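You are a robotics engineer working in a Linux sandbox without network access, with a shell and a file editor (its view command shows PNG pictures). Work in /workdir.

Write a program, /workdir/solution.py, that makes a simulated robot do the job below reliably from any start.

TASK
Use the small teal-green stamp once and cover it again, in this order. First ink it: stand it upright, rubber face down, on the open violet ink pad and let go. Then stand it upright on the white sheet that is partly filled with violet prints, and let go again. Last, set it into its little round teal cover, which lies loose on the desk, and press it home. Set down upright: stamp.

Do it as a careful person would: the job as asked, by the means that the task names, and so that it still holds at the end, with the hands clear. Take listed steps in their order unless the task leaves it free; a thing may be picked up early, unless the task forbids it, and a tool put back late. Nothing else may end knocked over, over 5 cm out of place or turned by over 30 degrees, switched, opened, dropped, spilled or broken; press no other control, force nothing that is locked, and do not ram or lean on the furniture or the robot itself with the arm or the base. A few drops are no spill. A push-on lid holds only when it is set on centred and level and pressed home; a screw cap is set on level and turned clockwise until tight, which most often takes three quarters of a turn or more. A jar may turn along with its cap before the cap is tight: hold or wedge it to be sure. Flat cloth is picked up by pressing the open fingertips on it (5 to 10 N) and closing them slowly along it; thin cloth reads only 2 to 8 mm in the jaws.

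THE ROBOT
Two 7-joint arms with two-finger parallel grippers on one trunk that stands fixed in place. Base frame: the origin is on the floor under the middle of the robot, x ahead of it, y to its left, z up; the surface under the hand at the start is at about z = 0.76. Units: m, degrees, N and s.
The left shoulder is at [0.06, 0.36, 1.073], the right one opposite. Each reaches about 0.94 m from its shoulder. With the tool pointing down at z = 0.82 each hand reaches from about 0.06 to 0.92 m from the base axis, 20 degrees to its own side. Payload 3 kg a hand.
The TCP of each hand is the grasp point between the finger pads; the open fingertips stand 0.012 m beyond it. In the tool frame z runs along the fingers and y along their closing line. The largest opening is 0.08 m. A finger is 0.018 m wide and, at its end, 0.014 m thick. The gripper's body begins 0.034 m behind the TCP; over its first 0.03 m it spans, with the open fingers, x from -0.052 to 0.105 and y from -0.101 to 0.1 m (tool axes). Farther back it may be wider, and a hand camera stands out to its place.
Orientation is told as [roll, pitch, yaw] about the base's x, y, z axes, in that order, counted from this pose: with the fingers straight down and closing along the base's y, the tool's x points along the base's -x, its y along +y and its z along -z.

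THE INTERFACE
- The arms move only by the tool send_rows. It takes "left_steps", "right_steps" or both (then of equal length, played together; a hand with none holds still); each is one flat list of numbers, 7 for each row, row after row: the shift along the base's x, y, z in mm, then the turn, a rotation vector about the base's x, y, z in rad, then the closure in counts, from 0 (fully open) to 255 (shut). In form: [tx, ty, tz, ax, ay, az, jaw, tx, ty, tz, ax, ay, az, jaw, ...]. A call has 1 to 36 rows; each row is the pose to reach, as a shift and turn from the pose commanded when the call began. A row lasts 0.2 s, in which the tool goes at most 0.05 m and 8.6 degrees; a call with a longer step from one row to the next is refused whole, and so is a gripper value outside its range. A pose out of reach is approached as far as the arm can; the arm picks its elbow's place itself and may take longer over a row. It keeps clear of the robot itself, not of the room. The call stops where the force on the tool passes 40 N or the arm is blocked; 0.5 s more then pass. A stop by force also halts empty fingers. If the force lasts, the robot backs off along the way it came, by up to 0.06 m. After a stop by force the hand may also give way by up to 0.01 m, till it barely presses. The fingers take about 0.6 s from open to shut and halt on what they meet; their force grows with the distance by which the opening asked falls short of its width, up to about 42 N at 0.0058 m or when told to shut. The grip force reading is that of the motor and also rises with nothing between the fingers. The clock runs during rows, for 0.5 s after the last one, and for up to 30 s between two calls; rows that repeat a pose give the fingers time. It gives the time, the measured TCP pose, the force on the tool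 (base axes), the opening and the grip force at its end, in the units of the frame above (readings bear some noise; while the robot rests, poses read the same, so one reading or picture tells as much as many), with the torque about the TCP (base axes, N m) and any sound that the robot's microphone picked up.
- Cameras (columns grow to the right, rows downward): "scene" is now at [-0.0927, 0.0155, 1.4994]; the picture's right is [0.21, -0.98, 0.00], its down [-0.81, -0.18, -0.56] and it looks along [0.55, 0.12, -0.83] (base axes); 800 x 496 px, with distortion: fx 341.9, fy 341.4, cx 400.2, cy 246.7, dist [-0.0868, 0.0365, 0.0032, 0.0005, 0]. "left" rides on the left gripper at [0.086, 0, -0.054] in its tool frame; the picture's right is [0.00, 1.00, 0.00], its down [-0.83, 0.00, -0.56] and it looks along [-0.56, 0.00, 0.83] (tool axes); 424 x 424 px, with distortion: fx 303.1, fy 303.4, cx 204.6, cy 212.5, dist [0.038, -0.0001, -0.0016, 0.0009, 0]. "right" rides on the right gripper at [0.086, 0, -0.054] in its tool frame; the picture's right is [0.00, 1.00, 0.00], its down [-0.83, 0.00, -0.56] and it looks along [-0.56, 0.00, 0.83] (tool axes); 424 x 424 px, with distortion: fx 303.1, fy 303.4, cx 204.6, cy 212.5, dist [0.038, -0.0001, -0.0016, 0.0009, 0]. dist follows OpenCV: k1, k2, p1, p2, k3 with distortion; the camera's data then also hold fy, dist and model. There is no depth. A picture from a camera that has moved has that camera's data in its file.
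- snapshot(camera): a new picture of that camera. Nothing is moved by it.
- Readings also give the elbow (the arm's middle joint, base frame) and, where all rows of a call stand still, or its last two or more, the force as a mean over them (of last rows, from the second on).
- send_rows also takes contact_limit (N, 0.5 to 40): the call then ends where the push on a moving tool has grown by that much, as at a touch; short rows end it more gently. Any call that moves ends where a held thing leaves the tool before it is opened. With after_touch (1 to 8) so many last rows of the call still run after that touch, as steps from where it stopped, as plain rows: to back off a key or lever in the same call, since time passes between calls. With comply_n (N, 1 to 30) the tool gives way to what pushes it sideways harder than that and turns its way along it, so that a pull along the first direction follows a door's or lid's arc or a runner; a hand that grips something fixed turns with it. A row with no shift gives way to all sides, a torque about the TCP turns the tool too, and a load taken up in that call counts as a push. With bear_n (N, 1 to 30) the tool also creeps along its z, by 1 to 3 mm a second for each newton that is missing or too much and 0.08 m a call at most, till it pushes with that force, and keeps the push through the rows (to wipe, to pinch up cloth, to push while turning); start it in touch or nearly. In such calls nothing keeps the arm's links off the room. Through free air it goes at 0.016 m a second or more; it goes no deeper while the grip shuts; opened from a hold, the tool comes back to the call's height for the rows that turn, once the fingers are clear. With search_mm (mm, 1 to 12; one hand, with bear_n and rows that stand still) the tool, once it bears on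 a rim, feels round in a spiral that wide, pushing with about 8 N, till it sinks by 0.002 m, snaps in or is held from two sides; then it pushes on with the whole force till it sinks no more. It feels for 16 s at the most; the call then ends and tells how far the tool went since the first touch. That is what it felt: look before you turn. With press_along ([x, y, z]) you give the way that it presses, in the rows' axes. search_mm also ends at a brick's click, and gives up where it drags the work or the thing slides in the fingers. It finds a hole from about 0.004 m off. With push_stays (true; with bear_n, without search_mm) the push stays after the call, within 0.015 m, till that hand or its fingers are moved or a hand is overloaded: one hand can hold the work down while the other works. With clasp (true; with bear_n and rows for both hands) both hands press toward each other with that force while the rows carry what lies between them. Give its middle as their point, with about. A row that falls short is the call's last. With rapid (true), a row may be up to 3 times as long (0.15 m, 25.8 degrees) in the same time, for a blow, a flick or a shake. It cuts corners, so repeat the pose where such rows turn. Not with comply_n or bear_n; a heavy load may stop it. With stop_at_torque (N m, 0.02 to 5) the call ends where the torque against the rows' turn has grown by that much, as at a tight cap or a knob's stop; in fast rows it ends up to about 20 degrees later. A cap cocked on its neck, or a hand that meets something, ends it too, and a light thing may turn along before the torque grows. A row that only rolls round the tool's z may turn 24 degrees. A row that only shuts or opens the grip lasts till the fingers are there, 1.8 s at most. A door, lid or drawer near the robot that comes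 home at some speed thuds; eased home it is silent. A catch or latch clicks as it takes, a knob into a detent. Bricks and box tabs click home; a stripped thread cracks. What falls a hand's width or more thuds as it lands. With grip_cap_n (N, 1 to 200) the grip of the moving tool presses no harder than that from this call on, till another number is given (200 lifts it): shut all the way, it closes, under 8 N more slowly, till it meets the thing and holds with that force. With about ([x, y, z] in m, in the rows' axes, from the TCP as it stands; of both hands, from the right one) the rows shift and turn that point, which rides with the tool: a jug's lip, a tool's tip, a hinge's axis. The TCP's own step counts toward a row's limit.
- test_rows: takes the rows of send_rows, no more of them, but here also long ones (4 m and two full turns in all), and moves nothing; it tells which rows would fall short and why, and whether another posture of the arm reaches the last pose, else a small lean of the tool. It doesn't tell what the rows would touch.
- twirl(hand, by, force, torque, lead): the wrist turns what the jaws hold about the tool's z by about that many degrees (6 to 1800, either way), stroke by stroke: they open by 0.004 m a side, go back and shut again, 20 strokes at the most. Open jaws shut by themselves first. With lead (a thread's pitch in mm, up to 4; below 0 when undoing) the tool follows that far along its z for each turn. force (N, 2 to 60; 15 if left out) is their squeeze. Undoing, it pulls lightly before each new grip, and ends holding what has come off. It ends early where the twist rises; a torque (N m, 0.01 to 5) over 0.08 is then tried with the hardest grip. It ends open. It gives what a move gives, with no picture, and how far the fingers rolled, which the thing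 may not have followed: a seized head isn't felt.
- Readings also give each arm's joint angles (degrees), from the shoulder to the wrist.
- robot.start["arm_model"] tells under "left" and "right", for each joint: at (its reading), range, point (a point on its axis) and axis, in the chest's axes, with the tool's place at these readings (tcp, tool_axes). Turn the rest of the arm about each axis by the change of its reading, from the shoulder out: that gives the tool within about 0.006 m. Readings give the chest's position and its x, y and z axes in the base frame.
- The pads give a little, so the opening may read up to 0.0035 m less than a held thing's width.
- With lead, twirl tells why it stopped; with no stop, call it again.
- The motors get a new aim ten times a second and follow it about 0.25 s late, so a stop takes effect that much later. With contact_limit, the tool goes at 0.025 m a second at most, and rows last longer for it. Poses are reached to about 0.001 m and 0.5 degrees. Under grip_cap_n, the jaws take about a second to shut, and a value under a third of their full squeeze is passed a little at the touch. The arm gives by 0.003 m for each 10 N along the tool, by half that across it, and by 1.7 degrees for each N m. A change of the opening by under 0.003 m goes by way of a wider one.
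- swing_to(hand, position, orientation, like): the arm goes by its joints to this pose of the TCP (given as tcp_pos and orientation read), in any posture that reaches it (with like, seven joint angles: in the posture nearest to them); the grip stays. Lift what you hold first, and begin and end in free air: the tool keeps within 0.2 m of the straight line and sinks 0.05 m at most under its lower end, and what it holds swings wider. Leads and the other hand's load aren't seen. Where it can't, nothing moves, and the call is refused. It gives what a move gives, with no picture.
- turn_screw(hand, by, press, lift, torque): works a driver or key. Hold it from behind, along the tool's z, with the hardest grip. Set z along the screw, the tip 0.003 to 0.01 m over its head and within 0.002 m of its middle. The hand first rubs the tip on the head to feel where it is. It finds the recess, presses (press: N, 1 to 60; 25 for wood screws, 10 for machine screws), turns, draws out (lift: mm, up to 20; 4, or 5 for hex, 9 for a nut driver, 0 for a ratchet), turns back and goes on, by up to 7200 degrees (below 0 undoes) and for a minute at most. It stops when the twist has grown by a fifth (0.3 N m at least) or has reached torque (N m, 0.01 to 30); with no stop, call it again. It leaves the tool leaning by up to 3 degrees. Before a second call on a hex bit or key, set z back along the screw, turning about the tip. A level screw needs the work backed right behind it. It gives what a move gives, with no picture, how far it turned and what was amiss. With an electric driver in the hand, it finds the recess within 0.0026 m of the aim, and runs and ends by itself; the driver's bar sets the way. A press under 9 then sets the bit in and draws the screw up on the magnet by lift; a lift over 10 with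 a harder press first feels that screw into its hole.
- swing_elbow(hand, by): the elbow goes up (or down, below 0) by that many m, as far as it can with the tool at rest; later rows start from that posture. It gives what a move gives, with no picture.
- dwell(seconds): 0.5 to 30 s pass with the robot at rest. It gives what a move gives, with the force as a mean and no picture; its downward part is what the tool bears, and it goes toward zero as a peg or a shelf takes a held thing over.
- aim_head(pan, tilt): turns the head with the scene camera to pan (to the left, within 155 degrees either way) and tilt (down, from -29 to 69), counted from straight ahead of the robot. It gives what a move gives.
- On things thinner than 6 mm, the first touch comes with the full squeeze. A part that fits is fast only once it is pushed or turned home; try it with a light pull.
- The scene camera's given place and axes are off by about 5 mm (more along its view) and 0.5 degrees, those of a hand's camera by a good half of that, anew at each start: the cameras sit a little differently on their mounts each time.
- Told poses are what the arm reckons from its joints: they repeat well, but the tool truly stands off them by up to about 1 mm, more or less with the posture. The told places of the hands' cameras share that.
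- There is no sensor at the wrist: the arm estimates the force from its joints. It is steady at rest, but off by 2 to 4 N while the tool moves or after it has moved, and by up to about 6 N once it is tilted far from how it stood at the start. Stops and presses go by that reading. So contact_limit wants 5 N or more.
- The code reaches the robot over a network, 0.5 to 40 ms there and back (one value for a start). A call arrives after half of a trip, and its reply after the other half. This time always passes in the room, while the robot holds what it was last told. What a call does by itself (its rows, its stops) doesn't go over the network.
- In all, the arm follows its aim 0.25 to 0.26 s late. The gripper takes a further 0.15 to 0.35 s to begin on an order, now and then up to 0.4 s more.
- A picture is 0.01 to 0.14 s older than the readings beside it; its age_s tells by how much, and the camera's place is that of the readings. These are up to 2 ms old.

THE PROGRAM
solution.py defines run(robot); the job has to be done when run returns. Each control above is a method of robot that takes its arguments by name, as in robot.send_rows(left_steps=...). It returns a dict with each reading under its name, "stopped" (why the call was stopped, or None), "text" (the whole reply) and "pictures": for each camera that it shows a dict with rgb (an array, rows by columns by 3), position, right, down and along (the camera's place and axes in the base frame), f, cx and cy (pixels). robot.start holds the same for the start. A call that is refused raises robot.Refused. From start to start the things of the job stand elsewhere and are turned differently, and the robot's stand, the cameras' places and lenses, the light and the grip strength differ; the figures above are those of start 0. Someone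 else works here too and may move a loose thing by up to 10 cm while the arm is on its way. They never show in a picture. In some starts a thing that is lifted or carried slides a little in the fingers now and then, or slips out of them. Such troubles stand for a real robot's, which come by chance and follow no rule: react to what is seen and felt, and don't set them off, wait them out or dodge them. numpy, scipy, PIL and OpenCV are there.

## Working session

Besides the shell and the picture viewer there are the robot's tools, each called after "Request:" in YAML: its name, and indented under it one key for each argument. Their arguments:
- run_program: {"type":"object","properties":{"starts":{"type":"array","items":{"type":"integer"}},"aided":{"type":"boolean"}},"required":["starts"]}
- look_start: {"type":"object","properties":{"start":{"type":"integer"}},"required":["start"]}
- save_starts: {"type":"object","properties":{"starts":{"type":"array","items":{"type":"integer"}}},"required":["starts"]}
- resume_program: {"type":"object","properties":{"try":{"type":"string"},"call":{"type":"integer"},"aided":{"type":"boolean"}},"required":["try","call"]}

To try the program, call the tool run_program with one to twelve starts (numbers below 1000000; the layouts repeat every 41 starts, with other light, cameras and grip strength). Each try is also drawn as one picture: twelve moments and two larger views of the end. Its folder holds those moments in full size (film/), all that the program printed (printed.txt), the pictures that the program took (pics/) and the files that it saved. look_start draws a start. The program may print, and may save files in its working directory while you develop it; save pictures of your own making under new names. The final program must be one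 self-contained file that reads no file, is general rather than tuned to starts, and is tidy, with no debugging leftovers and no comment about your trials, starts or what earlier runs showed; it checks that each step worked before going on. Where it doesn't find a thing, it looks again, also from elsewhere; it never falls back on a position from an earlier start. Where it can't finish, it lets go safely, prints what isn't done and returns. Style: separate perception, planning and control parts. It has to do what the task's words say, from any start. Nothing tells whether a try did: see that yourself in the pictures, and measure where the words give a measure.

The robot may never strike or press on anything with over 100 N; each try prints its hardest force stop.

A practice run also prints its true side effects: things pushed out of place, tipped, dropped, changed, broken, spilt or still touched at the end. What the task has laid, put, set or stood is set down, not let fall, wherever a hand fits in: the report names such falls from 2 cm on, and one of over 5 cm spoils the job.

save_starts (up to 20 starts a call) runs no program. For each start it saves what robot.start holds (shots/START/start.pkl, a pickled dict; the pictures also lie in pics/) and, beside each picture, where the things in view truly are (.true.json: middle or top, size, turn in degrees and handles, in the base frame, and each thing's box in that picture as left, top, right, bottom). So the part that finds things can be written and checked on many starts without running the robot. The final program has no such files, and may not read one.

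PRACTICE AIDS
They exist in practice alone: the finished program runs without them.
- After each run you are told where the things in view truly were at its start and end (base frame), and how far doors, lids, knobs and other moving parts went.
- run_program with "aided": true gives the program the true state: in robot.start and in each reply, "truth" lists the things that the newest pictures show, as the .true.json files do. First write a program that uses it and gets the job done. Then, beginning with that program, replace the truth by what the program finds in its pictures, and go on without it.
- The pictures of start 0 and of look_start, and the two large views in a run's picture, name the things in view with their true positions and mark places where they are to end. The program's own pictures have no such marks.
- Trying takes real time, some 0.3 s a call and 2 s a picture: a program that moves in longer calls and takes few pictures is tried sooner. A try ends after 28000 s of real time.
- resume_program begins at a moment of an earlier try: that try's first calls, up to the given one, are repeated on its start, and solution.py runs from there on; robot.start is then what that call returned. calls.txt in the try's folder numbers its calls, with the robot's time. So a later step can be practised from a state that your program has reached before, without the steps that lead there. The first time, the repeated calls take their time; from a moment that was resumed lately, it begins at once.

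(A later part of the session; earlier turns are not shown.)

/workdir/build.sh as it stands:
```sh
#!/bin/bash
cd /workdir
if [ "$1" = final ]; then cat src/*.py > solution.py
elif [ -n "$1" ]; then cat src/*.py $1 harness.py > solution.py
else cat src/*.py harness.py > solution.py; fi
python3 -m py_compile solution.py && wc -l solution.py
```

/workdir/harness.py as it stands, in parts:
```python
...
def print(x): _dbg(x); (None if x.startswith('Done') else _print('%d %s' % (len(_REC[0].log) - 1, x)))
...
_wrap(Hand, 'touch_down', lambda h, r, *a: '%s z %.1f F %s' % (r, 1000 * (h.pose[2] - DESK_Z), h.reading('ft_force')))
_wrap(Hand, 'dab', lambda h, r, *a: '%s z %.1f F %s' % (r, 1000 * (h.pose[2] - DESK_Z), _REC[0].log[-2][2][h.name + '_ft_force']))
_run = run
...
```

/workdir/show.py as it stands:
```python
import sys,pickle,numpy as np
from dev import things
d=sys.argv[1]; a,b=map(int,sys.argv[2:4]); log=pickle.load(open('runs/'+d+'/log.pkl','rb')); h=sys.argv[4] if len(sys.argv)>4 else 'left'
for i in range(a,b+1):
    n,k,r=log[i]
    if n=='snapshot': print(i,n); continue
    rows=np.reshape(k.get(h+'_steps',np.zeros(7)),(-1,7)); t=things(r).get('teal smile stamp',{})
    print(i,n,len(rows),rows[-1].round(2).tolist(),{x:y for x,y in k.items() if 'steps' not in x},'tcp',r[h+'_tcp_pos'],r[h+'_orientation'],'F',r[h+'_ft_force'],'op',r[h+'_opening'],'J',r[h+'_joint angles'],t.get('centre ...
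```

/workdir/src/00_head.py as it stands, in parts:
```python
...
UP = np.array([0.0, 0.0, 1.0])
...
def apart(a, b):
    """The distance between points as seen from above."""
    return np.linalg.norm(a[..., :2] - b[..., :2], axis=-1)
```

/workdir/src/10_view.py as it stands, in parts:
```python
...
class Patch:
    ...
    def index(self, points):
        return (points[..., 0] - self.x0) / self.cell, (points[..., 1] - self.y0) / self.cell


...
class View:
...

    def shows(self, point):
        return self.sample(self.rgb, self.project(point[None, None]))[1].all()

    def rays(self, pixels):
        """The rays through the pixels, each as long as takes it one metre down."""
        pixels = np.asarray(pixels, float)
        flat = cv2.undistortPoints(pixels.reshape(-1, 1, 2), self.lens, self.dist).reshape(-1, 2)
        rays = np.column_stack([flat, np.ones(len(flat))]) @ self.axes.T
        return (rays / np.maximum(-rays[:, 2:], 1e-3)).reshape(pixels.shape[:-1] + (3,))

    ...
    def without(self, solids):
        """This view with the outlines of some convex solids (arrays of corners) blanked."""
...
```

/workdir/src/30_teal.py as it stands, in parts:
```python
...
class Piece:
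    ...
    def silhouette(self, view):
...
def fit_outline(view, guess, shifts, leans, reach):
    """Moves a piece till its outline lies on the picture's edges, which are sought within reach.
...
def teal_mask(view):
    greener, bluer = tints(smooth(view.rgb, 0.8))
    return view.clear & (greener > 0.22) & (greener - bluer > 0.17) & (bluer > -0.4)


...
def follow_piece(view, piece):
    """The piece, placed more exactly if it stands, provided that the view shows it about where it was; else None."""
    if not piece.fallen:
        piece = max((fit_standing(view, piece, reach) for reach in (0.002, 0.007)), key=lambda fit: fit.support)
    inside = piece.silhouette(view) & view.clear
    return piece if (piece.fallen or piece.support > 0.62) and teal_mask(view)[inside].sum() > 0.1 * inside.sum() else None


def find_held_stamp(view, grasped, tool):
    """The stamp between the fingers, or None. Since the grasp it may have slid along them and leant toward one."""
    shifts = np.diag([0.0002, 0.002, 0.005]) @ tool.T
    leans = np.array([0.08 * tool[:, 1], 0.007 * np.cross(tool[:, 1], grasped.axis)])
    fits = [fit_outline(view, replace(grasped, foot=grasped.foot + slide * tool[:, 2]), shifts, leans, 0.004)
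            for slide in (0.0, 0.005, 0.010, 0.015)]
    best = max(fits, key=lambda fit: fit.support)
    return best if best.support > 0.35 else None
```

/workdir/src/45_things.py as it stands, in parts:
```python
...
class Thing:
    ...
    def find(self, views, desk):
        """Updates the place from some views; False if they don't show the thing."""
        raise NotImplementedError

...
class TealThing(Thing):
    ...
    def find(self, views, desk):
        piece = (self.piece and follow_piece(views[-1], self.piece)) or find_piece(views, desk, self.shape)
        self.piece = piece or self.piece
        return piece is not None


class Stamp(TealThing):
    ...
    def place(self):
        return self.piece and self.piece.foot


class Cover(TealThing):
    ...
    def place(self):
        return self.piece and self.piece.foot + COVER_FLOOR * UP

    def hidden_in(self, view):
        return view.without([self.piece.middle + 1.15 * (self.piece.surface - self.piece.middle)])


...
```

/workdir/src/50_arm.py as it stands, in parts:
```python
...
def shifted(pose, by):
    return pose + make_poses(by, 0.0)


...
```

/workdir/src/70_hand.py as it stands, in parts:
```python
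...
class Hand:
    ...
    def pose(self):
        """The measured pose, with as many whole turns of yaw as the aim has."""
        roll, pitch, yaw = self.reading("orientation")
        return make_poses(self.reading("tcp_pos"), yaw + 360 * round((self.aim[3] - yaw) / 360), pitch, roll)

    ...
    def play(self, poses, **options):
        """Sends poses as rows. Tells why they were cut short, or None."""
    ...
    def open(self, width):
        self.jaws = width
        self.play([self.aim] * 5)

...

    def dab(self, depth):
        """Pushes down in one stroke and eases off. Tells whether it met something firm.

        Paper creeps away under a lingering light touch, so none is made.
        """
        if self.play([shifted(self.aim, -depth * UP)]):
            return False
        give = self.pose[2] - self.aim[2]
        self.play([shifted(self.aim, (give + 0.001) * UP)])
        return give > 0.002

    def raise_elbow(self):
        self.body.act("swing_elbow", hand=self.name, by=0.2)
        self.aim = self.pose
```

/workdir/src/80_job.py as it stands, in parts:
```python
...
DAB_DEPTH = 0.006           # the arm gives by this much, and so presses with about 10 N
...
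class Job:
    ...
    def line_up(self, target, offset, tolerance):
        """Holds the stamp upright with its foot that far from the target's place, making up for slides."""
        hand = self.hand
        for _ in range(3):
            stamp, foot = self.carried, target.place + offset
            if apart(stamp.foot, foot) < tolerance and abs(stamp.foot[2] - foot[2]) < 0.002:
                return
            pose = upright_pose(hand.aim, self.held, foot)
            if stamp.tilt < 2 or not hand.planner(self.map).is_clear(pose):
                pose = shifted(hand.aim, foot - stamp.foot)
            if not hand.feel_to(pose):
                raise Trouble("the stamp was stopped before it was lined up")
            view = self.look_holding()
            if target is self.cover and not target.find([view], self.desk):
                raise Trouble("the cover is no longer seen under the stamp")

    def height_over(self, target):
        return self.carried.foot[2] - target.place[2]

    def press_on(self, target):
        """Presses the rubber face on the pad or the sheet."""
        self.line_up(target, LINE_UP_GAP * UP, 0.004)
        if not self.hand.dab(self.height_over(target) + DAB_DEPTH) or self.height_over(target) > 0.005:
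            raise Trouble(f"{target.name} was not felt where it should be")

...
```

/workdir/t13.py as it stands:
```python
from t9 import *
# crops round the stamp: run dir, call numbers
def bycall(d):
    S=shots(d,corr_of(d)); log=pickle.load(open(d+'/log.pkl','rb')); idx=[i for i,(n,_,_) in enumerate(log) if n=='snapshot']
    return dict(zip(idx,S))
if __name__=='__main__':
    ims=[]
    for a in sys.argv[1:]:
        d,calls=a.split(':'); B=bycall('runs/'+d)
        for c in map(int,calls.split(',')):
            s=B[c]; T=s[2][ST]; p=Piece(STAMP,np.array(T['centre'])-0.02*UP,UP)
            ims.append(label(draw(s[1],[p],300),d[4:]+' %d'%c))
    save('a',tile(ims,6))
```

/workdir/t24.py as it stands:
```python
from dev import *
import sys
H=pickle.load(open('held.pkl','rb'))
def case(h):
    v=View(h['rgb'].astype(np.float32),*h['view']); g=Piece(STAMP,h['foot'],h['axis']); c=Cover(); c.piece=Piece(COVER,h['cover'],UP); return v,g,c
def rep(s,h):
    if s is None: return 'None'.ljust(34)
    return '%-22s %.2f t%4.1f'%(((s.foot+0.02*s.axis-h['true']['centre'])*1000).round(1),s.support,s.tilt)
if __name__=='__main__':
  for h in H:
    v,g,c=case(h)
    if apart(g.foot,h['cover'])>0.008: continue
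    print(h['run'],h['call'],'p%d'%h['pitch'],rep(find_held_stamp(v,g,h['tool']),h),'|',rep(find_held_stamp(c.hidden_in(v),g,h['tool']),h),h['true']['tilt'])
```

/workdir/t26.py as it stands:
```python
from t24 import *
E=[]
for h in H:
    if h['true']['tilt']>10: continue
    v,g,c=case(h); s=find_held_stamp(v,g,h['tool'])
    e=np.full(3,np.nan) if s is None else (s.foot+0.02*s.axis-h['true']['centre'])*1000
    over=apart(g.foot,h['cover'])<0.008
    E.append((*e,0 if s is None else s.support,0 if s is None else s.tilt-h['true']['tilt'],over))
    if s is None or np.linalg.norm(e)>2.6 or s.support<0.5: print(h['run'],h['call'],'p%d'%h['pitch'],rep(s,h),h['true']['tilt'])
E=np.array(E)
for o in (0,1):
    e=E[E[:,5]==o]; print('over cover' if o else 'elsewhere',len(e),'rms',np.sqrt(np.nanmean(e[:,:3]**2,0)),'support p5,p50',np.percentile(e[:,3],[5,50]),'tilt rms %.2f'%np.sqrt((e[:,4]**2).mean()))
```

```bash
cd /workdir && python3 - <<'EOF'
p='src/30_teal.py'; s=open(p).read()
a=s.index('def find_held_stamp')
s=s[:a]+'''def find_held_stamp(view, grasped, tool):
    """The stamp between the fingers, or None. Since the grasp it may have slid along them and leant toward one."""
    shifts = np.diag([0.0002, 0.002, 0.005]) @ tool.T
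    leans = np.array([0.08 * tool[:, 1], 0.007 * np.cross(tool[:, 1], grasped.axis)])
    fits = [fit_outline(view, replace(grasped, foot=grasped.foot + slide * tool[:, 2]), shifts, leans, 0.003)
            for slide in (0.0, 0.003, 0.007, 0.011, 0.015)]
    former = np.nonzero(grasped.silhouette(view))
    teal = teal_mask(view)[former]
    best = max(fits, key=lambda fit: fit.support - 2 * (teal & ~fit.silhouette(view)[former]).mean())
    return best if best.support > 0.35 else None


'''
open(p,'w').write(s)
EOF
python3 t26.py; cat > t27.py <<'EOF'
from t24 import *
# the same looks, as if the stamp had slid by a further amount
rng=np.random.default_rng(0); bad=0; n=0
for h in H:
    if h['true']['tilt']>10: continue
    v,g,c=case(h); sl=rng.uniform(0,0.010); g=replace(g,foot=g.foot-sl*h['tool'][:,2]); s=find_held_stamp(v,g,h['tool']); n+=1
    if s is None or np.linalg.norm(s.foot+0.02*s.axis-h['true']['centre'])>0.0028: bad+=1; print(h['run'],h['call'],'p%d'%h['pitch'],'%.1f'%(sl*1000),rep(s,h))
print(bad,n)
EOF
python3 t27.py
```

```text
elsewhere 118 rms [0.566 0.658 0.52 ] support p5,p50 [0.804 0.982] tilt rms 0.84
over cover 70 rms [0.777 0.847 0.515] support p5,p50 [0.616 0.862] tilt rms 1.15
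026_start13 64 p0 7.3 [-1.  -1.2 25.3]       0.43 t 5.3
026_start13 66 p0 7.1 [-0.8 -2.3 22.1]       0.37 t 1.6
026_start16 69 p-24 8.0 [-1.9  1.8  2.6]       0.63 t 1.4
026_start16 73 p-24 2.7 [-1.8  2.8  2.9]       0.64 t 0.6
026_start16 77 p-24 4.4 [-3.2  2.1  2.5]       0.64 t 0.8
5 188
```

```bash
cd /workdir && sed -n '/Done: ink/,/Done: stamp/p' runs/026_start13/debug.txt | cut -c1-200; python3 show.py 026_start13 57 68 | cut -c1-250; python3 t13.py 026_start13:61,64,66
```

```text
Done: ink the stamp.
   52 plan_carry left pitch 0>0 yaw 15>15 z 0.816 cost 5
   54 find stamp True [534.1  36.4 772. ] tilt 0 sup 0.71 err [ 1.1  0.4 -0.4] true tilt 0
   57 find stamp True [532.9  36.2 772. ] tilt 0 sup 0.75 err [-0.1  0.2 -0.4] true tilt 0
   61 look_holding foot [-0.3  0.2 30. ] axis [ 0.1 -0.9] sup 0.90 open 18.7 z 25.6 tilt 0.8 err [-0.5 -0.7 -0.7] true tilt 0
   61 find sheet True [ 545. -153.  760.]
   [62 send_rows] stopped in row 6 (left hand): the force on the tool changed by as much as was asked; the c
On the way to the printed sheet: the stamp was stopped before it was lined up.
   64 look_holding foot [-0.4  0.  47.7] axis [0.2 0.3] sup 0.74 open 13.3 z 7.9 tilt 0.7 err [-1.1 -0.7  0.6] true tilt 0
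   64 find sheet True [ 545. -153.  760.]
   66 look_holding foot [-0.6 -0.2 47.4] axis [0.4 0.6] sup 0.76 open 13.3 z 5.1 tilt 1.1 err [-0.8 -0.6  0.8] true tilt 0
   68 dab True z 49.1 F [-1.7, 2.2, 12.9]
   71 find stamp True [ 546.5 -151.5  760. ] tilt 0 sup 0.83 err [ 0.5  0.5 -0.4] true tilt 0
Done: stamp the sheet.
57 snapshot
58 send_rows 5 [-1.57, -0.39, -0.2, -0.0, -0.0, 0.0, 95.62] {'contact_limit': 10.0} tcp [0.5329, 0.0354, 0.8022] [0.1, 0.1, 15.1] F [1.3, -1.4, -0.7] op 0.0499 J [32.6, 29.8, 1.8, 121.4, -1.8, 29.0, 50.8] [0.533, 0.036, 0.792] 0 
59 send_rows 7 [0.0, 0.0, 0.0, 0.0, 0.0, 0.0, 255.0] {'grip_cap_n': 25.0} tcp [0.5329, 0.0354, 0.8022] [0.1, 0.1, 15.1] F [0.4, -1.4, -1.4] op 0.0187 J [32.6, 29.8, 1.8, 121.4, -1.8, 29.0, 50.8] [0.533, 0.036, 0.792] 0 
60 send_rows 20 [17.9, -186.85, 13.8, -0.0, -0.0, -0.0, 255.0] {} tcp [0.5502, -0.1506, 0.8156] [-0.1, 0.1, 14.8] F [1.0, -0.1, -1.1] op 0.0187 J [43.7, 46.6, 2.9, 87.4, -2.8, 45.9, 62.5] [0.551, -0.15, 0.806] 0 
61 snapshot
62 send_rows 11 [-5.38, -2.56, -20.61, 0.0, 0.0, 0.0, 255.0] {'contact_limit': 10.0} tcp [0.5492, -0.1521, 0.8088] [-0.3, -0.1, 14.8] F [0.4, 0.2, 0.5] op 0.0133 J [44.0, 47.4, 2.8, 87.4, -2.9, 45.0, 62.7] [0.551, -0.152, 0.78] 0 stopped in row 6 (le
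63 send_rows 5 [0.0, 0.0, 7.28, 0.0, 0.0, 0.0, 255.0] {} tcp [0.5485, -0.1518, 0.8156] [-0.3, -0.1, 14.8] F [1.6, 0.3, 0.0] op 0.0133 J [43.9, 46.5, 2.9, 87.8, -2.9, 45.5, 62.7] [0.55, -0.151, 0.787] 0 
64 snapshot
65 send_rows 6 [-4.02, -1.1, -2.94, 0.0, 0.0, 0.0, 255.0] {'contact_limit': 10.0} tcp [0.5447, -0.1527, 0.8125] [-0.3, -0.1, 14.8] F [0.5, 0.7, -0.5] op 0.0133 J [44.2, 46.5, 2.9, 88.4, -2.9, 44.9, 63.1] [0.546, -0.152, 0.784] 0 
66 snapshot
67 send_rows 1 [0.0, 0.0, -11.11, 0.0, 0.0, 0.0, 255.0] {} tcp [0.5454, -0.1536, 0.808] [-0.4, -0.3, 14.8] F [-1.7, 2.2, 12.9] op 0.0135 J [44.3, 47.1, 2.8, 88.0, -3.0, 44.5, 63.1] [0.547, -0.153, 0.78] 1 
68 send_rows 1 [0.0, 0.0, 7.61, 0.0, 0.0, 0.0, 255.0] {} tcp [0.5448, -0.1523, 0.8091] [-0.3, -0.1, 14.8] F [0.7, 0.5, -0.5] op 0.0135 J [44.2, 46.8, 2.8, 88.3, -2.9, 44.7, 63.0] [0.546, -0.152, 0.781] 1 
```

View /workdir/v/a.png

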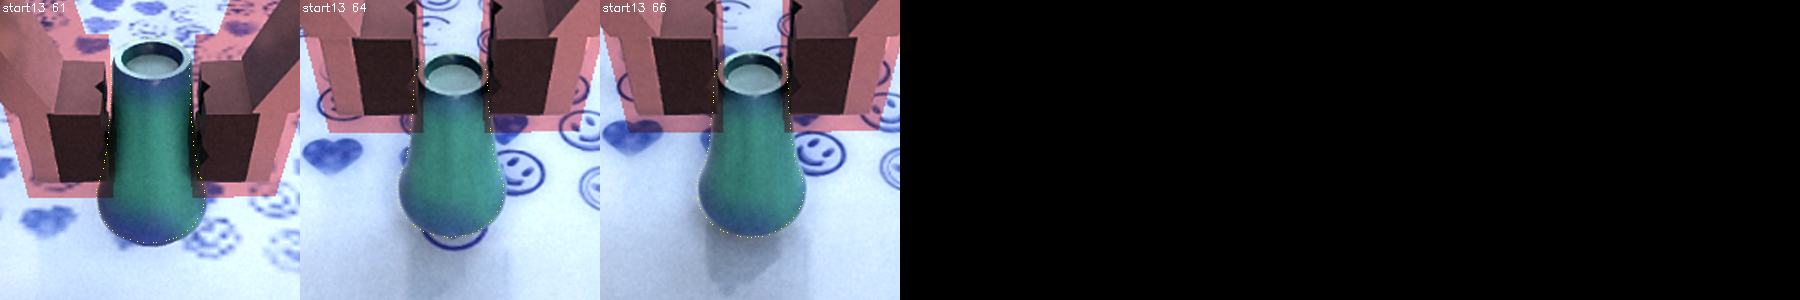

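```bash
cd /workdir && sed -i 's/for slide in (0.0, 0.003, 0.007, 0.011, 0.015)\]/for slide in (0.0, 0.003, 0.007, 0.011, 0.015, 0.019)]/' src/30_teal.py && cat > t28.py <<'EOF'
from t24 import *
R=[]; prev=None
for h in H:
    v,g,c=case(h)
    if apart(g.foot,h['cover'])>0.045 or h['true']['tilt']>10: continue
    s=find_held_stamp(v,g,h['tool']); v=v.without([s.surface]); vis=v.clear[c.piece.silhouette(v)].mean()
    p=follow_piece(v,replace(c.piece,foot=c.piece.foot+[0.0005,0.0005,0]))
    rel=None if p is None else 1000*((p.foot-h['cover'])-(s.foot+0.02*s.axis-h['true']['centre']))[:2]
    R.append((vis,h['pitch'],h['run'],h['call'],None if p is None else (rel.round(1),round(p.support,2))))
for r in sorted(R,key=lambda r:r[0]):
    if r[0]<0.95 and not (r[1]>40 and r[3]>100): print('%.2f p%d'%r[:2],*r[2:])
e=np.array([r[4][0] for r in R if r[0]>=0.95 and r[4]]); print(len(e),np.sqrt((e**2).mean(0)),np.abs(e).max(0))
EOF
python3 t28.py
```

```text
0.00 p44 026_start28 68 None
0.00 p44 026_start28 76 None
0.00 p44 026_start28 84 None
0.00 p44 026_start28 92 None
0.00 p44 026_start28 94 None
0.00 p44 026_start28 100 None
0.00 p30 022_start9 95 None
0.00 p44 026_start28 78 None
0.00 p44 026_start28 86 None
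0.04 p44 026_start28 70 None
0.10 p30 022_start9 93 (array([ 1.1, -1. ]), np.float64(1.0))
0.15 p30 022_start9 91 (array([1.3, 0. ]), np.float64(1.0))
0.17 p32 022_start4 69 (array([0.6, 0.2]), np.float64(1.0))
0.19 p30 026_start34 67 (array([ 0.5, -0. ]), np.float64(1.0))
0.53 p0 022_start1 66 (array([-0.1,  0.3]), np.float64(1.0))
0.54 p0 026_start21 96 (array([-0.2, -0. ]), np.float64(1.0))
0.57 p0 022_start2 103 (array([-0.5, -0.1]), np.float64(1.0))
0.57 p0 022_start6 66 (array([-0.2, -0.2]), np.float64(0.94))
0.58 p0 021_start0 67 (array([-0.5,  0.1]), np.float64(1.0))
0.58 p0 022_start8 79 (array([ 0.7, -0.9]), np.float64(1.0))
0.58 p0 022_start12 72 (array([ 0.5, -0.4]), np.float64(1.0))
0.59 p0 022_start7 86 (array([ 0.1, -0.6]), np.float64(1.0))
0.59 p0 022_start2 101 (array([-0.3, -0.1]), np.float64(1.0))
0.60 p0 021_start3 92 (array([-0.5, -0.6]), np.float64(1.0))
0.63 p0 026_start17 67 (array([-0.4, -0.4]), np.float64(1.0))
0.73 p-18 026_start18 69 (array([0.5, 0.3]), np.float64(1.0))
0.75 p-17 022_start10 66 (array([-0.4, -0.5]), np.float64(1.0))
0.75 p-17 026_start11 68 (array([ 0.2, -0.4]), np.float64(1.0))
0.76 p-18 026_start14 69 (array([ 0.6, -0.4]), np.float64(1.0))
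0.77 p-18 026_start13 83 (array([-0. , -0.2]), np.float64(1.0))
0.79 p-18 026_start18 67 (array([-0.4, -0.3]), np.float64(1.0))
0.79 p-18 026_start14 67 (array([ 0.5, -0.3]), np.float64(1.0))
0.85 p-24 026_start16 67 (array([ 0.8, -1.4]), np.float64(1.0))
0.86 p-25 026_start9 66 (array([ 0.9, -0.5]), np.float64(1.0))
0.86 p-25 022_start5 78 (array([1.1, 0. ]), np.float64(1.0))
0.87 p-24 026_start16 77 (array([ 0.8, -1.3]), np.float64(1.0))
0.87 p-24 026_start16 69 (array([ 0.3, -1. ]), np.float64(1.0))
0.87 p-24 026_start16 73 (array([ 0.4, -1.4]), np.float64(1.0))
0.88 p-25 026_start26 91 (array([1. , 1.3]), np.float64(0.98))
34 [0.442 0.496] [1.  1.2]
```

```bash
cd /workdir && python3 - <<'EOF'
p='src/70_hand.py'; s=open(p).read()
a=s.index('    def dab('); b=s.index('    def raise_elbow')
s=s[:a]+'''    def dab(self, depth, gap=0.0):
        """Closes a gap, pushes down in one stroke and eases off. Tells whether it met something firm.

        Paper creeps away under a lingering light touch, so none is made.
        """
        near = shifted(self.aim, -max(gap - 0.001, 0) * UP)
        if self.play([near, near, shifted(self.aim, -(gap + depth) * UP)]):
            return self.holding
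        give = self.pose[2] - self.aim[2]
        self.play([shifted(self.aim, (give + 0.001) * UP)])
        return give > 0.002

'''+s[b:]
open(p,'w').write(s)
p='src/80_job.py'; s=open(p).read()
s=s.replace("if not self.hand.dab(self.height_over(target) + DAB_DEPTH) or","if not self.hand.dab(DAB_DEPTH, self.height_over(target)) or")
s=s.replace('''            if target is self.cover and not target.find([view], self.desk):''','''            if target is self.cover and target.is_exposed(view) and not target.find([view], self.desk):''')
open(p,'w').write(s)
p='src/45_things.py'; s=open(p).read()
s=s.replace('''    def hidden_in(self, view):''','''    def is_exposed(self, view):
        """Whether a view would show a fair part of it, if it is still in its place."""
        inside = self.piece.silhouette(view)
        return view.clear[inside].sum() > 0.3 * inside.sum()

    def hidden_in(self, view):''')
open(p,'w').write(s)
p='src/10_view.py'; s=open(p).read()
a=s.index('    def shows('); b=s.index('    def rays(')
s=s[:a]+s[b:]
open(p,'w').write(s)
p='harness.py'; s=open(p).read()
s=s.replace("_REC[0].log[-2][2][h.name + '_ft_force']","_REC[0].log[-2][2].get(h.name + '_ft_force')")
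open(p,'w').write(s)
EOF
./build.sh
```

```text
1889 solution.py
```

Request:
run_program:
  starts: [15,19,20,22,23,24,25,27,28,29,30,31]
  aided: true

```text
start 15: the program ran to its end; ended at 128 s after 74 calls; force stops 0; side effects: none; picture: runs/027_start15/film.png
truly, at the start (base frame, m): teal smile stamp middle [0.835, 0.232, 0.78], turned 11.0 degrees; violet ink pad middle [0.522, 0.245, 0.766], turned 168.0 degrees; half stamped sheet middle [0.673, -0.091, 0.76], its own corners [[0.513, -0.005, 0.76], [0.539, -0.214, 0.76], [0.834, -0.177, 0.76], [0.808, 0.031, 0.761]], 100% lying open; cover of the teal stamp middle [0.576, 0.06, 0.763], turned 33.0 degrees; pink wink stamp middle [0.688, 0.035, 0.782], turned -50.0 degrees; lid of the violet ink pad middle [0.75, 0.3, 0.766], turned -90.0 degrees; cover of the pink stamp middle [0.688, 0.035, 0.763], turned -50.0 degrees; cream heart stamp middle [0.721, 0.041, 0.782], turned -100.0 degrees; cover of the cream stamp middle [0.721, 0.041, 0.763], turned -100.0 degrees
truly, at the end (base frame, m): teal smile stamp middle [0.576, 0.06, 0.782], turned 12.0 degrees; violet ink pad middle [0.523, 0.245, 0.766], turned 168.0 degrees; half stamped sheet middle [0.675, -0.089, 0.76], its own corners [[0.513, -0.005, 0.76], [0.542, -0.213, 0.76], [0.836, -0.172, 0.76], [0.807, 0.036, 0.761]], 100% lying open; cover of the teal stamp middle [0.576, 0.06, 0.763], turned 33.0 degrees; lid of the red ink pad middle [0.59, -0.63, 0.77], turned -86.0 degrees; red ink pad middle [0.59, -0.628, 0.766], turned -86.0 degrees; lid of the green ink pad middle [0.585, -0.75, 0.77], turned -93.0 degrees
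74 calls, pictures 24, cpu 12

start 19: the program ran to its end; ended at 143 s after 81 calls; force stops 0; side effects: none; picture: runs/027_start19/film.png
truly, at the start (base frame, m): teal smile stamp middle [0.729, 0.234, 0.78], turned 178.0 degrees; violet ink pad middle [0.604, 0.3, 0.766], turned -24.0 degrees; half stamped sheet middle [0.673, -0.091, 0.76], its own corners [[0.513, -0.005, 0.76], [0.539, -0.214, 0.76], [0.834, -0.177, 0.76], [0.808, 0.031, 0.761]], 100% lying open; cover of the teal stamp middle [0.887, 0.224, 0.763], turned 39.0 degrees; lid of the violet ink pad middle [0.75, 0.3, 0.766], turned -90.0 degrees; pink wink stamp middle [0.688, 0.035, 0.782], turned -50.0 degrees; cover of the pink stamp middle [0.688, 0.035, 0.763], turned -50.0 degrees; cream heart stamp middle [0.721, 0.041, 0.782], turned -100.0 degrees; cover of the cream stamp middle [0.721, 0.041, 0.763], turned -100.0 degrees
truly, at the end (base frame, m): teal smile stamp middle [0.887, 0.224, 0.782], turned 148.0 degrees; violet ink pad middle [0.604, 0.3, 0.766], turned -24.0 degrees; half stamped sheet middle [0.664, -0.085, 0.76], its own corners [[0.508, 0.008, 0.76], [0.525, -0.202, 0.76], [0.821, -0.178, 0.76], [0.804, 0.031, 0.761]], 100% lying open; cover of the teal stamp middle [0.887, 0.224, 0.763], turned 39.0 degrees; lid of the red ink pad middle [0.59, -0.63, 0.77], turned -86.0 degrees; red ink pad middle [0.59, -0.628, 0.766], turned -86.0 degrees; lid of the green ink pad middle [0.585, -0.75, 0.77], turned -93.0 degrees; green ink pad middle [0.585, -0.748, 0.766], turned -93.0 degrees
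23 On the way to the violet ink pad: the stamp is not where it was.
81 calls, pictures 27, cpu 13

start 20: the program ran to its end; ended at 128 s after 74 calls; force stops 0; side effects: none; picture: runs/027_start20/film.png
truly, at the start (base frame, m): teal smile stamp middle [0.583, 0.124, 0.78], turned -21.0 degrees; violet ink pad middle [0.488, 0.051, 0.766], turned -177.0 degrees; half stamped sheet middle [0.623, -0.141, 0.76], its own corners [[0.463, -0.055, 0.76], [0.489, -0.264, 0.76], [0.784, -0.227, 0.76], [0.758, -0.019, 0.761]], 100% lying open; cover of the teal stamp middle [0.593, 0.18, 0.763], turned 94.0 degrees; pink wink stamp middle [0.638, -0.015, 0.782], turned -50.0 degrees; cover of the pink stamp middle [0.638, -0.015, 0.763], turned -50.0 degrees; cream heart stamp middle [0.671, -0.009, 0.782], turned -100.0 degrees; cover of the cream stamp middle [0.671, -0.009, 0.763], turned -100.0 degrees; lid of the violet ink pad middle [0.7, 0.25, 0.766], turned -90.0 degrees
truly, at the end (base frame, m): teal smile stamp middle [0.593, 0.18, 0.782], turned -20.0 degrees; violet ink pad middle [0.488, 0.051, 0.766], turned -177.0 degrees; half stamped sheet middle [0.621, -0.142, 0.76], its own corners [[0.46, -0.058, 0.76], [0.488, -0.266, 0.76], [0.782, -0.227, 0.76], [0.754, -0.019, 0.761]], 100% lying open; cover of the teal stamp middle [0.593, 0.18, 0.763], turned 94.0 degrees; lid of the red ink pad middle [0.54, -0.68, 0.77], turned -86.0 degrees; red ink pad middle [0.54, -0.678, 0.766], turned -86.0 degrees; lid of the violet ink pad middle [0.7, 0.25, 0.766], turned -90.0 degrees
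74 calls, pictures 24, cpu 12

start 22: the program ran to its end; ended at 617 s after 365 calls; force stops 0; side effects: violet pad tipped; violet pad on the floor; violet pad was pushed out of place; picture: runs/027_start22/film.png
truly, at the start (base frame, m): teal smile stamp middle [0.58, 0.115, 0.78], turned 78.0 degrees; violet ink pad middle [0.489, 0.245, 0.766], turned 47.0 degrees; half stamped sheet middle [0.623, -0.141, 0.76], its own corners [[0.463, -0.055, 0.76], [0.489, -0.264, 0.76], [0.784, -0.227, 0.76], [0.758, -0.019, 0.761]], 100% lying open; cover of the teal stamp middle [0.704, 0.045, 0.763], turned 150.0 degrees; lid of the violet ink pad middle [0.7, 0.25, 0.766], turned -90.0 degrees; pink wink stamp middle [0.638, -0.015, 0.782], turned -50.0 degrees; cream heart stamp middle [0.671, -0.009, 0.782], turned -100.0 degrees; cover of the pink stamp middle [0.638, -0.015, 0.763], turned -50.0 degrees; cover of the cream stamp middle [0.671, -0.009, 0.763], turned -100.0 degrees
truly, at the end (base frame, m): teal smile stamp middle [0.542, 0.175, 0.78], turned -152.0 degrees; violet ink pad middle [0.918, 0.295, 0.006], turned 32.0 degrees; half stamped sheet middle [0.623, -0.141, 0.76], its own corners [[0.463, -0.055, 0.76], [0.489, -0.264, 0.76], [0.784, -0.227, 0.76], [0.758, -0.019, 0.761]], 100% lying open; cover of the teal stamp middle [0.704, 0.045, 0.763], turned 150.0 degrees; pink wink stamp middle [0.638, -0.015, 0.782], turned -50.0 degrees; cover of the pink stamp middle [0.638, -0.015, 0.763], turned -50.0 degrees; cream heart stamp middle [0.671, -0.009, 0.782], turned -100.0 degrees; cover of the cream stamp middle [0.671, -0.009, 0.763], turned -100.0 degrees; lid of the violet ink pad middle [0.7, 0.25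, 0.766], turned -90.0 degrees; lid of the red ink pad middle [0.54, -0.68, 0.77], turned -86.0 degrees; red ink pad middle [0.54, -0.678, 0.766], turned -86.0 degrees
88 On the way to the violet ink pad: the violet ink pad is nowhere to be seen.
101 On the way to the violet ink pad: the left arm was stopped in row 16 (left hand): the held thing left the tool; the commanded pose is now the measured one.
171 On the way to the violet ink pad: the violet ink pad is nowhere to be seen.
239 On the way to the violet ink pad: the violet ink pad is nowhere to be seen.
307 On the way to the violet ink pad: the violet ink pad is nowhere to be seen.
355 On the way to the violet ink pad: the left arm was stopped in row 3 (left hand): the arm was blocked (forearm on something outside); the commanded pose is now the measured one.
357 On the way to the violet ink pad: the left arm was stopped in row 2 (left hand): the arm was blocked; the commanded pose is now the measured one.
359 On the way to the violet ink pad: the left arm was stopped in row 2 (left hand): the arm was blocked; the commanded pose is now the measured one.
361 On the way to the violet ink pad: the left arm was stopped in row 2 (left hand): the arm was blocked; the commanded pose is now the measured one.
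363 On the way to the violet ink pad: the left arm was stopped in row 2 (left hand): the arm was blocked; the commanded pose is now the measured one.
363 Gave up: 10 attempts failed. Not done: ink the stamp, stamp the sheet, cover the stamp.
365 While getting the hand clear: the left arm was stopped in row 2 (left hand): the arm was blocked; the commanded pose is now the measured one.
365 calls, pictures 147, cpu 58

start 23: the program ran to its end; ended at 155 s after 89 calls; force stops 0; side effects: none; picture: runs/027_start23/film.png
truly, at the start (base frame, m): teal smile stamp middle [0.732, 0.23, 0.78], turned 81.0 degrees; violet ink pad middle [0.555, 0.082, 0.766], turned 83.0 degrees; half stamped sheet middle [0.673, -0.091, 0.76], its own corners [[0.513, -0.005, 0.76], [0.539, -0.214, 0.76], [0.834, -0.177, 0.76], [0.808, 0.031, 0.761]], 100% lying open; cover of the teal stamp middle [0.867, 0.172, 0.763], turned -41.0 degrees; pink wink stamp middle [0.688, 0.035, 0.782], turned -50.0 degrees; cover of the pink stamp middle [0.688, 0.035, 0.763], turned -50.0 degrees; cream heart stamp middle [0.721, 0.041, 0.782], turned -100.0 degrees; cover of the cream stamp middle [0.721, 0.041, 0.763], turned -100.0 degrees; lid of the violet ink pad middle [0.75, 0.3, 0.766], turned -90.0 degrees
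truly, at the end (base frame, m): teal smile stamp middle [0.868, 0.172, 0.782], turned 79.0 degrees; violet ink pad middle [0.555, 0.083, 0.766], turned 83.0 degrees; half stamped sheet middle [0.673, -0.091, 0.76], its own corners [[0.513, -0.005, 0.76], [0.538, -0.213, 0.76], [0.833, -0.177, 0.76], [0.808, 0.031, 0.761]], 100% lying open; cover of the teal stamp middle [0.868, 0.172, 0.763], turned -41.0 degrees; lid of the red ink pad middle [0.59, -0.63, 0.77], turned -86.0 degrees; red ink pad middle [0.59, -0.628, 0.766], turned -86.0 degrees; lid of the green ink pad middle [0.585, -0.75, 0.77], turned -93.0 degrees; green ink pad middle [0.585, -0.748, 0.766], turned -93.0 degrees
46 On the way to the printed sheet: the left arm was stopped in row 19 (left hand): the held thing left the tool; the commanded pose is now the measured one.
89 calls, pictures 28, cpu 13

start 24: the program ran to its end; ended at 274 s after 157 calls; force stops 0; side effects: teal stamp tipped; picture: runs/027_start24/film.png
truly, at the start (base frame, m): teal smile stamp middle [0.752, 0.138, 0.78], turned -133.0 degrees; violet ink pad middle [0.577, 0.149, 0.766], turned -32.0 degrees; half stamped sheet middle [0.673, -0.191, 0.76], its own corners [[0.513, -0.105, 0.76], [0.539, -0.314, 0.76], [0.834, -0.277, 0.76], [0.808, -0.069, 0.761]], 100% lying open; cover of the teal stamp middle [0.773, 0.069, 0.763], turned 170.0 degrees; pink wink stamp middle [0.688, -0.065, 0.782], turned -50.0 degrees; cream heart stamp middle [0.721, -0.059, 0.782], turned -100.0 degrees; cover of the pink stamp middle [0.688, -0.065, 0.763], turned -50.0 degrees; cover of the cream stamp middle [0.721, -0.059, 0.763], turned -100.0 degrees; lid of the violet ink pad middle [0.75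, 0.2, 0.766], turned -90.0 degrees
truly, at the end (base frame, m): teal smile stamp middle [0.737, 0.033, 0.771], turned -25.0 degrees; violet ink pad middle [0.557, 0.141, 0.766], turned -28.0 degrees; half stamped sheet middle [0.673, -0.191, 0.76], its own corners [[0.513, -0.105, 0.76], [0.539, -0.314, 0.76], [0.834, -0.277, 0.76], [0.808, -0.069, 0.761]], 100% lying open; cover of the teal stamp middle [0.773, 0.069, 0.763], turned 170.0 degrees; lid of the red ink pad middle [0.59, -0.73, 0.77], turned -86.0 degrees; red ink pad middle [0.59, -0.728, 0.766], turned -86.0 degrees
63 On the way to the teal cover: the left arm was stopped in row 10 (left hand): the held thing left the tool; the commanded pose is now the measured one.
75 On the way to the teal cover: the stamp is not where it was.
85 On the way to the teal cover: the stamp is not where it was.
95 On the way to the teal cover: the stamp is not where it was.
105 On the way to the teal cover: the stamp is not where it was.
115 On the way to the teal cover: the stamp is not where it was.
125 On the way to the teal cover: the stamp is not where it was.
135 On the way to the teal cover: the stamp is not where it was.
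145 On the way to the teal cover: the stamp is not where it was.
155 On the way to the teal cover: the stamp is not where it was.
155 Gave up: 10 attempts failed. Not done: cover the stamp.
157 calls, pictures 57, cpu 23

start 25: the program ran to its end; ended at 134 s after 77 calls; force stops 0; side effects: none; picture: runs/027_start25/film.png
truly, at the start (base frame, m): teal smile stamp middle [0.807, 0.259, 0.78], turned -81.0 degrees; violet ink pad middle [0.691, 0.101, 0.766], turned 129.0 degrees; half stamped sheet middle [0.623, -0.141, 0.76], its own corners [[0.463, -0.055, 0.76], [0.489, -0.264, 0.76], [0.784, -0.227, 0.76], [0.758, -0.019, 0.761]], 100% lying open; cover of the teal stamp middle [0.571, 0.26, 0.763], turned 50.0 degrees; pink wink stamp middle [0.638, -0.015, 0.782], turned -50.0 degrees; cover of the pink stamp middle [0.638, -0.015, 0.763], turned -50.0 degrees; cream heart stamp middle [0.671, -0.009, 0.782], turned -100.0 degrees; cover of the cream stamp middle [0.671, -0.009, 0.763], turned -100.0 degrees; lid of the violet ink pad middle [0.7, 0.25, 0.766], turned -90.0 degrees
truly, at the end (base frame, m): teal smile stamp middle [0.572, 0.26, 0.782], turned -125.0 degrees; violet ink pad middle [0.692, 0.101, 0.766], turned 130.0 degrees; half stamped sheet middle [0.626, -0.144, 0.76], its own corners [[0.466, -0.058, 0.76], [0.492, -0.266, 0.76], [0.787, -0.23, 0.76], [0.761, -0.021, 0.761]], 100% lying open; cover of the teal stamp middle [0.572, 0.26, 0.763], turned 50.0 degrees; lid of the red ink pad middle [0.54, -0.68, 0.77], turned -86.0 degrees; red ink pad middle [0.54, -0.678, 0.766], turned -86.0 degrees; lid of the violet ink pad middle [0.7, 0.25, 0.766], turned -90.0 degrees
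77 calls, pictures 25, cpu 12

start 27: the program ran to its end; ended at 161 s after 90 calls; force stops 0; side effects: none; picture: runs/027_start27/film.png
truly, at the start (base frame, m): teal smile stamp middle [0.58, 0.412, 0.78], turned -75.0 degrees; violet ink pad middle [0.538, 0.164, 0.766], turned -106.0 degrees; half stamped sheet middle [0.673, -0.091, 0.76], its own corners [[0.513, -0.005, 0.76], [0.539, -0.214, 0.76], [0.834, -0.177, 0.76], [0.808, 0.031, 0.761]], 100% lying open; cover of the teal stamp middle [0.683, 0.221, 0.763], turned -26.0 degrees; pink wink stamp middle [0.688, 0.035, 0.782], turned -50.0 degrees; cover of the pink stamp middle [0.688, 0.035, 0.763], turned -50.0 degrees; cream heart stamp middle [0.721, 0.041, 0.782], turned -100.0 degrees; cover of the cream stamp middle [0.721, 0.041, 0.763], turned -100.0 degrees; lid of the violet ink pad middle [0.75, 0.3, 0.766], turned -90.0 degrees
truly, at the end (base frame, m): teal smile stamp middle [0.682, 0.22, 0.782], turned -75.0 degrees; violet ink pad middle [0.538, 0.164, 0.766], turned -106.0 degrees; half stamped sheet middle [0.673, -0.092, 0.76], its own corners [[0.512, -0.007, 0.76], [0.539, -0.215, 0.76], [0.834, -0.177, 0.76], [0.807, 0.031, 0.761]], 100% lying open; cover of the teal stamp middle [0.682, 0.22, 0.763], turned -26.0 degrees; lid of the red ink pad middle [0.59, -0.63, 0.77], turned -86.0 degrees; red ink pad middle [0.59, -0.628, 0.766], turned -86.0 degrees; lid of the green ink pad middle [0.585, -0.75, 0.77], turned -93.0 degrees
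47 On the way to the printed sheet: the left arm was stopped in row 3 (left hand): the held thing left the tool; the commanded pose is now the measured one.
90 calls, pictures 28, cpu 13

start 28: the program ran to its end; ended at 149 s after 81 calls; force stops 0; side effects: none; picture: runs/027_start28/film.png
truly, at the start (base frame, m): teal smile stamp middle [0.816, 0.191, 0.78], turned 161.0 degrees; violet ink pad middle [0.694, 0.074, 0.766], turned -158.0 degrees; half stamped sheet middle [0.723, -0.141, 0.76], its own corners [[0.563, -0.055, 0.76], [0.589, -0.264, 0.76], [0.884, -0.227, 0.76], [0.858, -0.019, 0.761]], 100% lying open; cover of the teal stamp middle [0.942, 0.246, 0.763], turned -97.0 degrees; pink wink stamp middle [0.738, -0.015, 0.782], turned -50.0 degrees; cover of the pink stamp middle [0.738, -0.015, 0.763], turned -50.0 degrees; cream heart stamp middle [0.771, -0.009, 0.782], turned -100.0 degrees; cover of the cream stamp middle [0.771, -0.009, 0.763], turned -100.0 degrees; lid of the violet ink pad middle [0.8, 0.25, 0.766], turned -90.0 degrees
truly, at the end (base frame, m): teal smile stamp middle [0.941, 0.248, 0.782], turned 160.0 degrees; violet ink pad middle [0.695, 0.073, 0.766], turned -158.0 degrees; half stamped sheet middle [0.723, -0.142, 0.76], its own corners [[0.563, -0.056, 0.76], [0.589, -0.264, 0.76], [0.883, -0.228, 0.76], [0.858, -0.019, 0.761]], 100% lying open; lid of the red ink pad middle [0.64, -0.68, 0.77], turned -86.0 degrees; red ink pad middle [0.64, -0.678, 0.766], turned -86.0 degrees
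81 calls, pictures 26, cpu 12

start 29: the program ran to its end; ended at 137 s after 83 calls; force stops 0; side effects: none; picture: runs/027_start29/film.png
truly, at the start (base frame, m): teal smile stamp middle [0.661, 0.19, 0.78], turned 100.0 degrees; violet ink pad middle [0.665, 0.077, 0.766], turned -90.0 degrees; half stamped sheet middle [0.673, -0.141, 0.76], its own corners [[0.513, -0.055, 0.76], [0.539, -0.264, 0.76], [0.834, -0.227, 0.76], [0.808, -0.019, 0.761]], 100% lying open; cover of the teal stamp middle [0.547, 0.064, 0.763], turned -2.0 degrees; pink wink stamp middle [0.688, -0.015, 0.782], turned -50.0 degrees; cover of the pink stamp middle [0.688, -0.015, 0.763], turned -50.0 degrees; cream heart stamp middle [0.721, -0.009, 0.782], turned -100.0 degrees; cover of the cream stamp middle [0.721, -0.009, 0.763], turned -100.0 degrees; lid of the violet ink pad middle [0.75, 0.25, 0.766], turned -90.0 degrees
truly, at the end (base frame, m): teal smile stamp middle [0.547, 0.063, 0.782], turned 132.0 degrees; violet ink pad middle [0.666, 0.077, 0.766], turned -90.0 degrees; half stamped sheet middle [0.669, -0.138, 0.76], its own corners [[0.51, -0.048, 0.76], [0.532, -0.257, 0.76], [0.827, -0.227, 0.76], [0.806, -0.018, 0.761]], 100% lying open; cover of the teal stamp middle [0.547, 0.063, 0.763], turned -2.0 degrees; lid of the red ink pad middle [0.59, -0.68, 0.77], turned -86.0 degrees; red ink pad middle [0.59, -0.678, 0.766], turned -86.0 degrees
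23 On the way to the violet ink pad: the stamp is not where it was.
83 calls, pictures 28, cpu 12

start 30: the program ran to its end; ended at 154 s after 89 calls; force stops 0; side effects: none; picture: runs/027_start30/film.png
truly, at the start (base frame, m): teal smile stamp middle [0.785, 0.161, 0.78], turned -132.0 degrees; violet ink pad middle [0.572, 0.257, 0.766], turned -44.0 degrees; half stamped sheet middle [0.673, -0.141, 0.76], its own corners [[0.513, -0.055, 0.76], [0.539, -0.264, 0.76], [0.834, -0.227, 0.76], [0.808, -0.019, 0.761]], 100% lying open; cover of the teal stamp middle [0.54, 0.067, 0.763], turned 73.0 degrees; pink wink stamp middle [0.688, -0.015, 0.782], turned -50.0 degrees; cover of the pink stamp middle [0.688, -0.015, 0.763], turned -50.0 degrees; cream heart stamp middle [0.721, -0.009, 0.782], turned -100.0 degrees; cover of the cream stamp middle [0.721, -0.009, 0.763], turned -100.0 degrees
truly, at the end (base frame, m): teal smile stamp middle [0.54, 0.067, 0.782], turned -124.0 degrees; violet ink pad middle [0.573, 0.257, 0.766], turned -44.0 degrees; half stamped sheet middle [0.674, -0.14, 0.76], its own corners [[0.513, -0.057, 0.76], [0.542, -0.265, 0.76], [0.836, -0.223, 0.76], [0.807, -0.015, 0.761]], 100% lying open; cover of the teal stamp middle [0.54, 0.067, 0.763], turned 73.0 degrees; lid of the red ink pad middle [0.59, -0.68, 0.77], turned -86.0 degrees; red ink pad middle [0.59, -0.678, 0.766], turned -86.0 degrees
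63 On the way to the teal cover: the left arm was stopped in row 20 (left hand): the held thing left the tool; the commanded pose is now the measured one.
89 calls, pictures 28, cpu 13

start 31: the program ran to its end; ended at 131 s after 75 calls; force stops 0; side effects: none; picture: runs/027_start31/film.png
truly, at the start (base frame, m): teal smile stamp middle [0.667, 0.111, 0.78], turned -96.0 degrees; violet ink pad middle [0.546, 0.044, 0.766], turned 132.0 degrees; half stamped sheet middle [0.673, -0.191, 0.76], its own corners [[0.513, -0.105, 0.76], [0.539, -0.314, 0.76], [0.834, -0.277, 0.76], [0.808, -0.069, 0.761]], 100% lying open; cover of the teal stamp middle [0.858, 0.091, 0.763], turned -172.0 degrees; pink wink stamp middle [0.688, -0.065, 0.782], turned -50.0 degrees; cover of the pink stamp middle [0.688, -0.065, 0.763], turned -50.0 degrees; cream heart stamp middle [0.721, -0.059, 0.782], turned -100.0 degrees; cover of the cream stamp middle [0.721, -0.059, 0.763], turned -100.0 degrees; lid of the violet ink pad middle [0.75, 0.2, 0.766], turned -90.0 degrees
truly, at the end (base frame, m): teal smile stamp middle [0.858, 0.09, 0.782], turned -95.0 degrees; violet ink pad middle [0.546, 0.043, 0.766], turned 132.0 degrees; half stamped sheet middle [0.673, -0.191, 0.76], its own corners [[0.513, -0.104, 0.76], [0.538, -0.313, 0.76], [0.833, -0.277, 0.76], [0.808, -0.069, 0.761]], 100% lying open; cover of the teal stamp middle [0.858, 0.09, 0.763], turned -172.0 degrees; lid of the red ink pad middle [0.59, -0.73, 0.77], turned -86.0 degrees; red ink pad middle [0.59, -0.728, 0.766], turned -86.0 degrees
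75 calls, pictures 24, cpu 12
```

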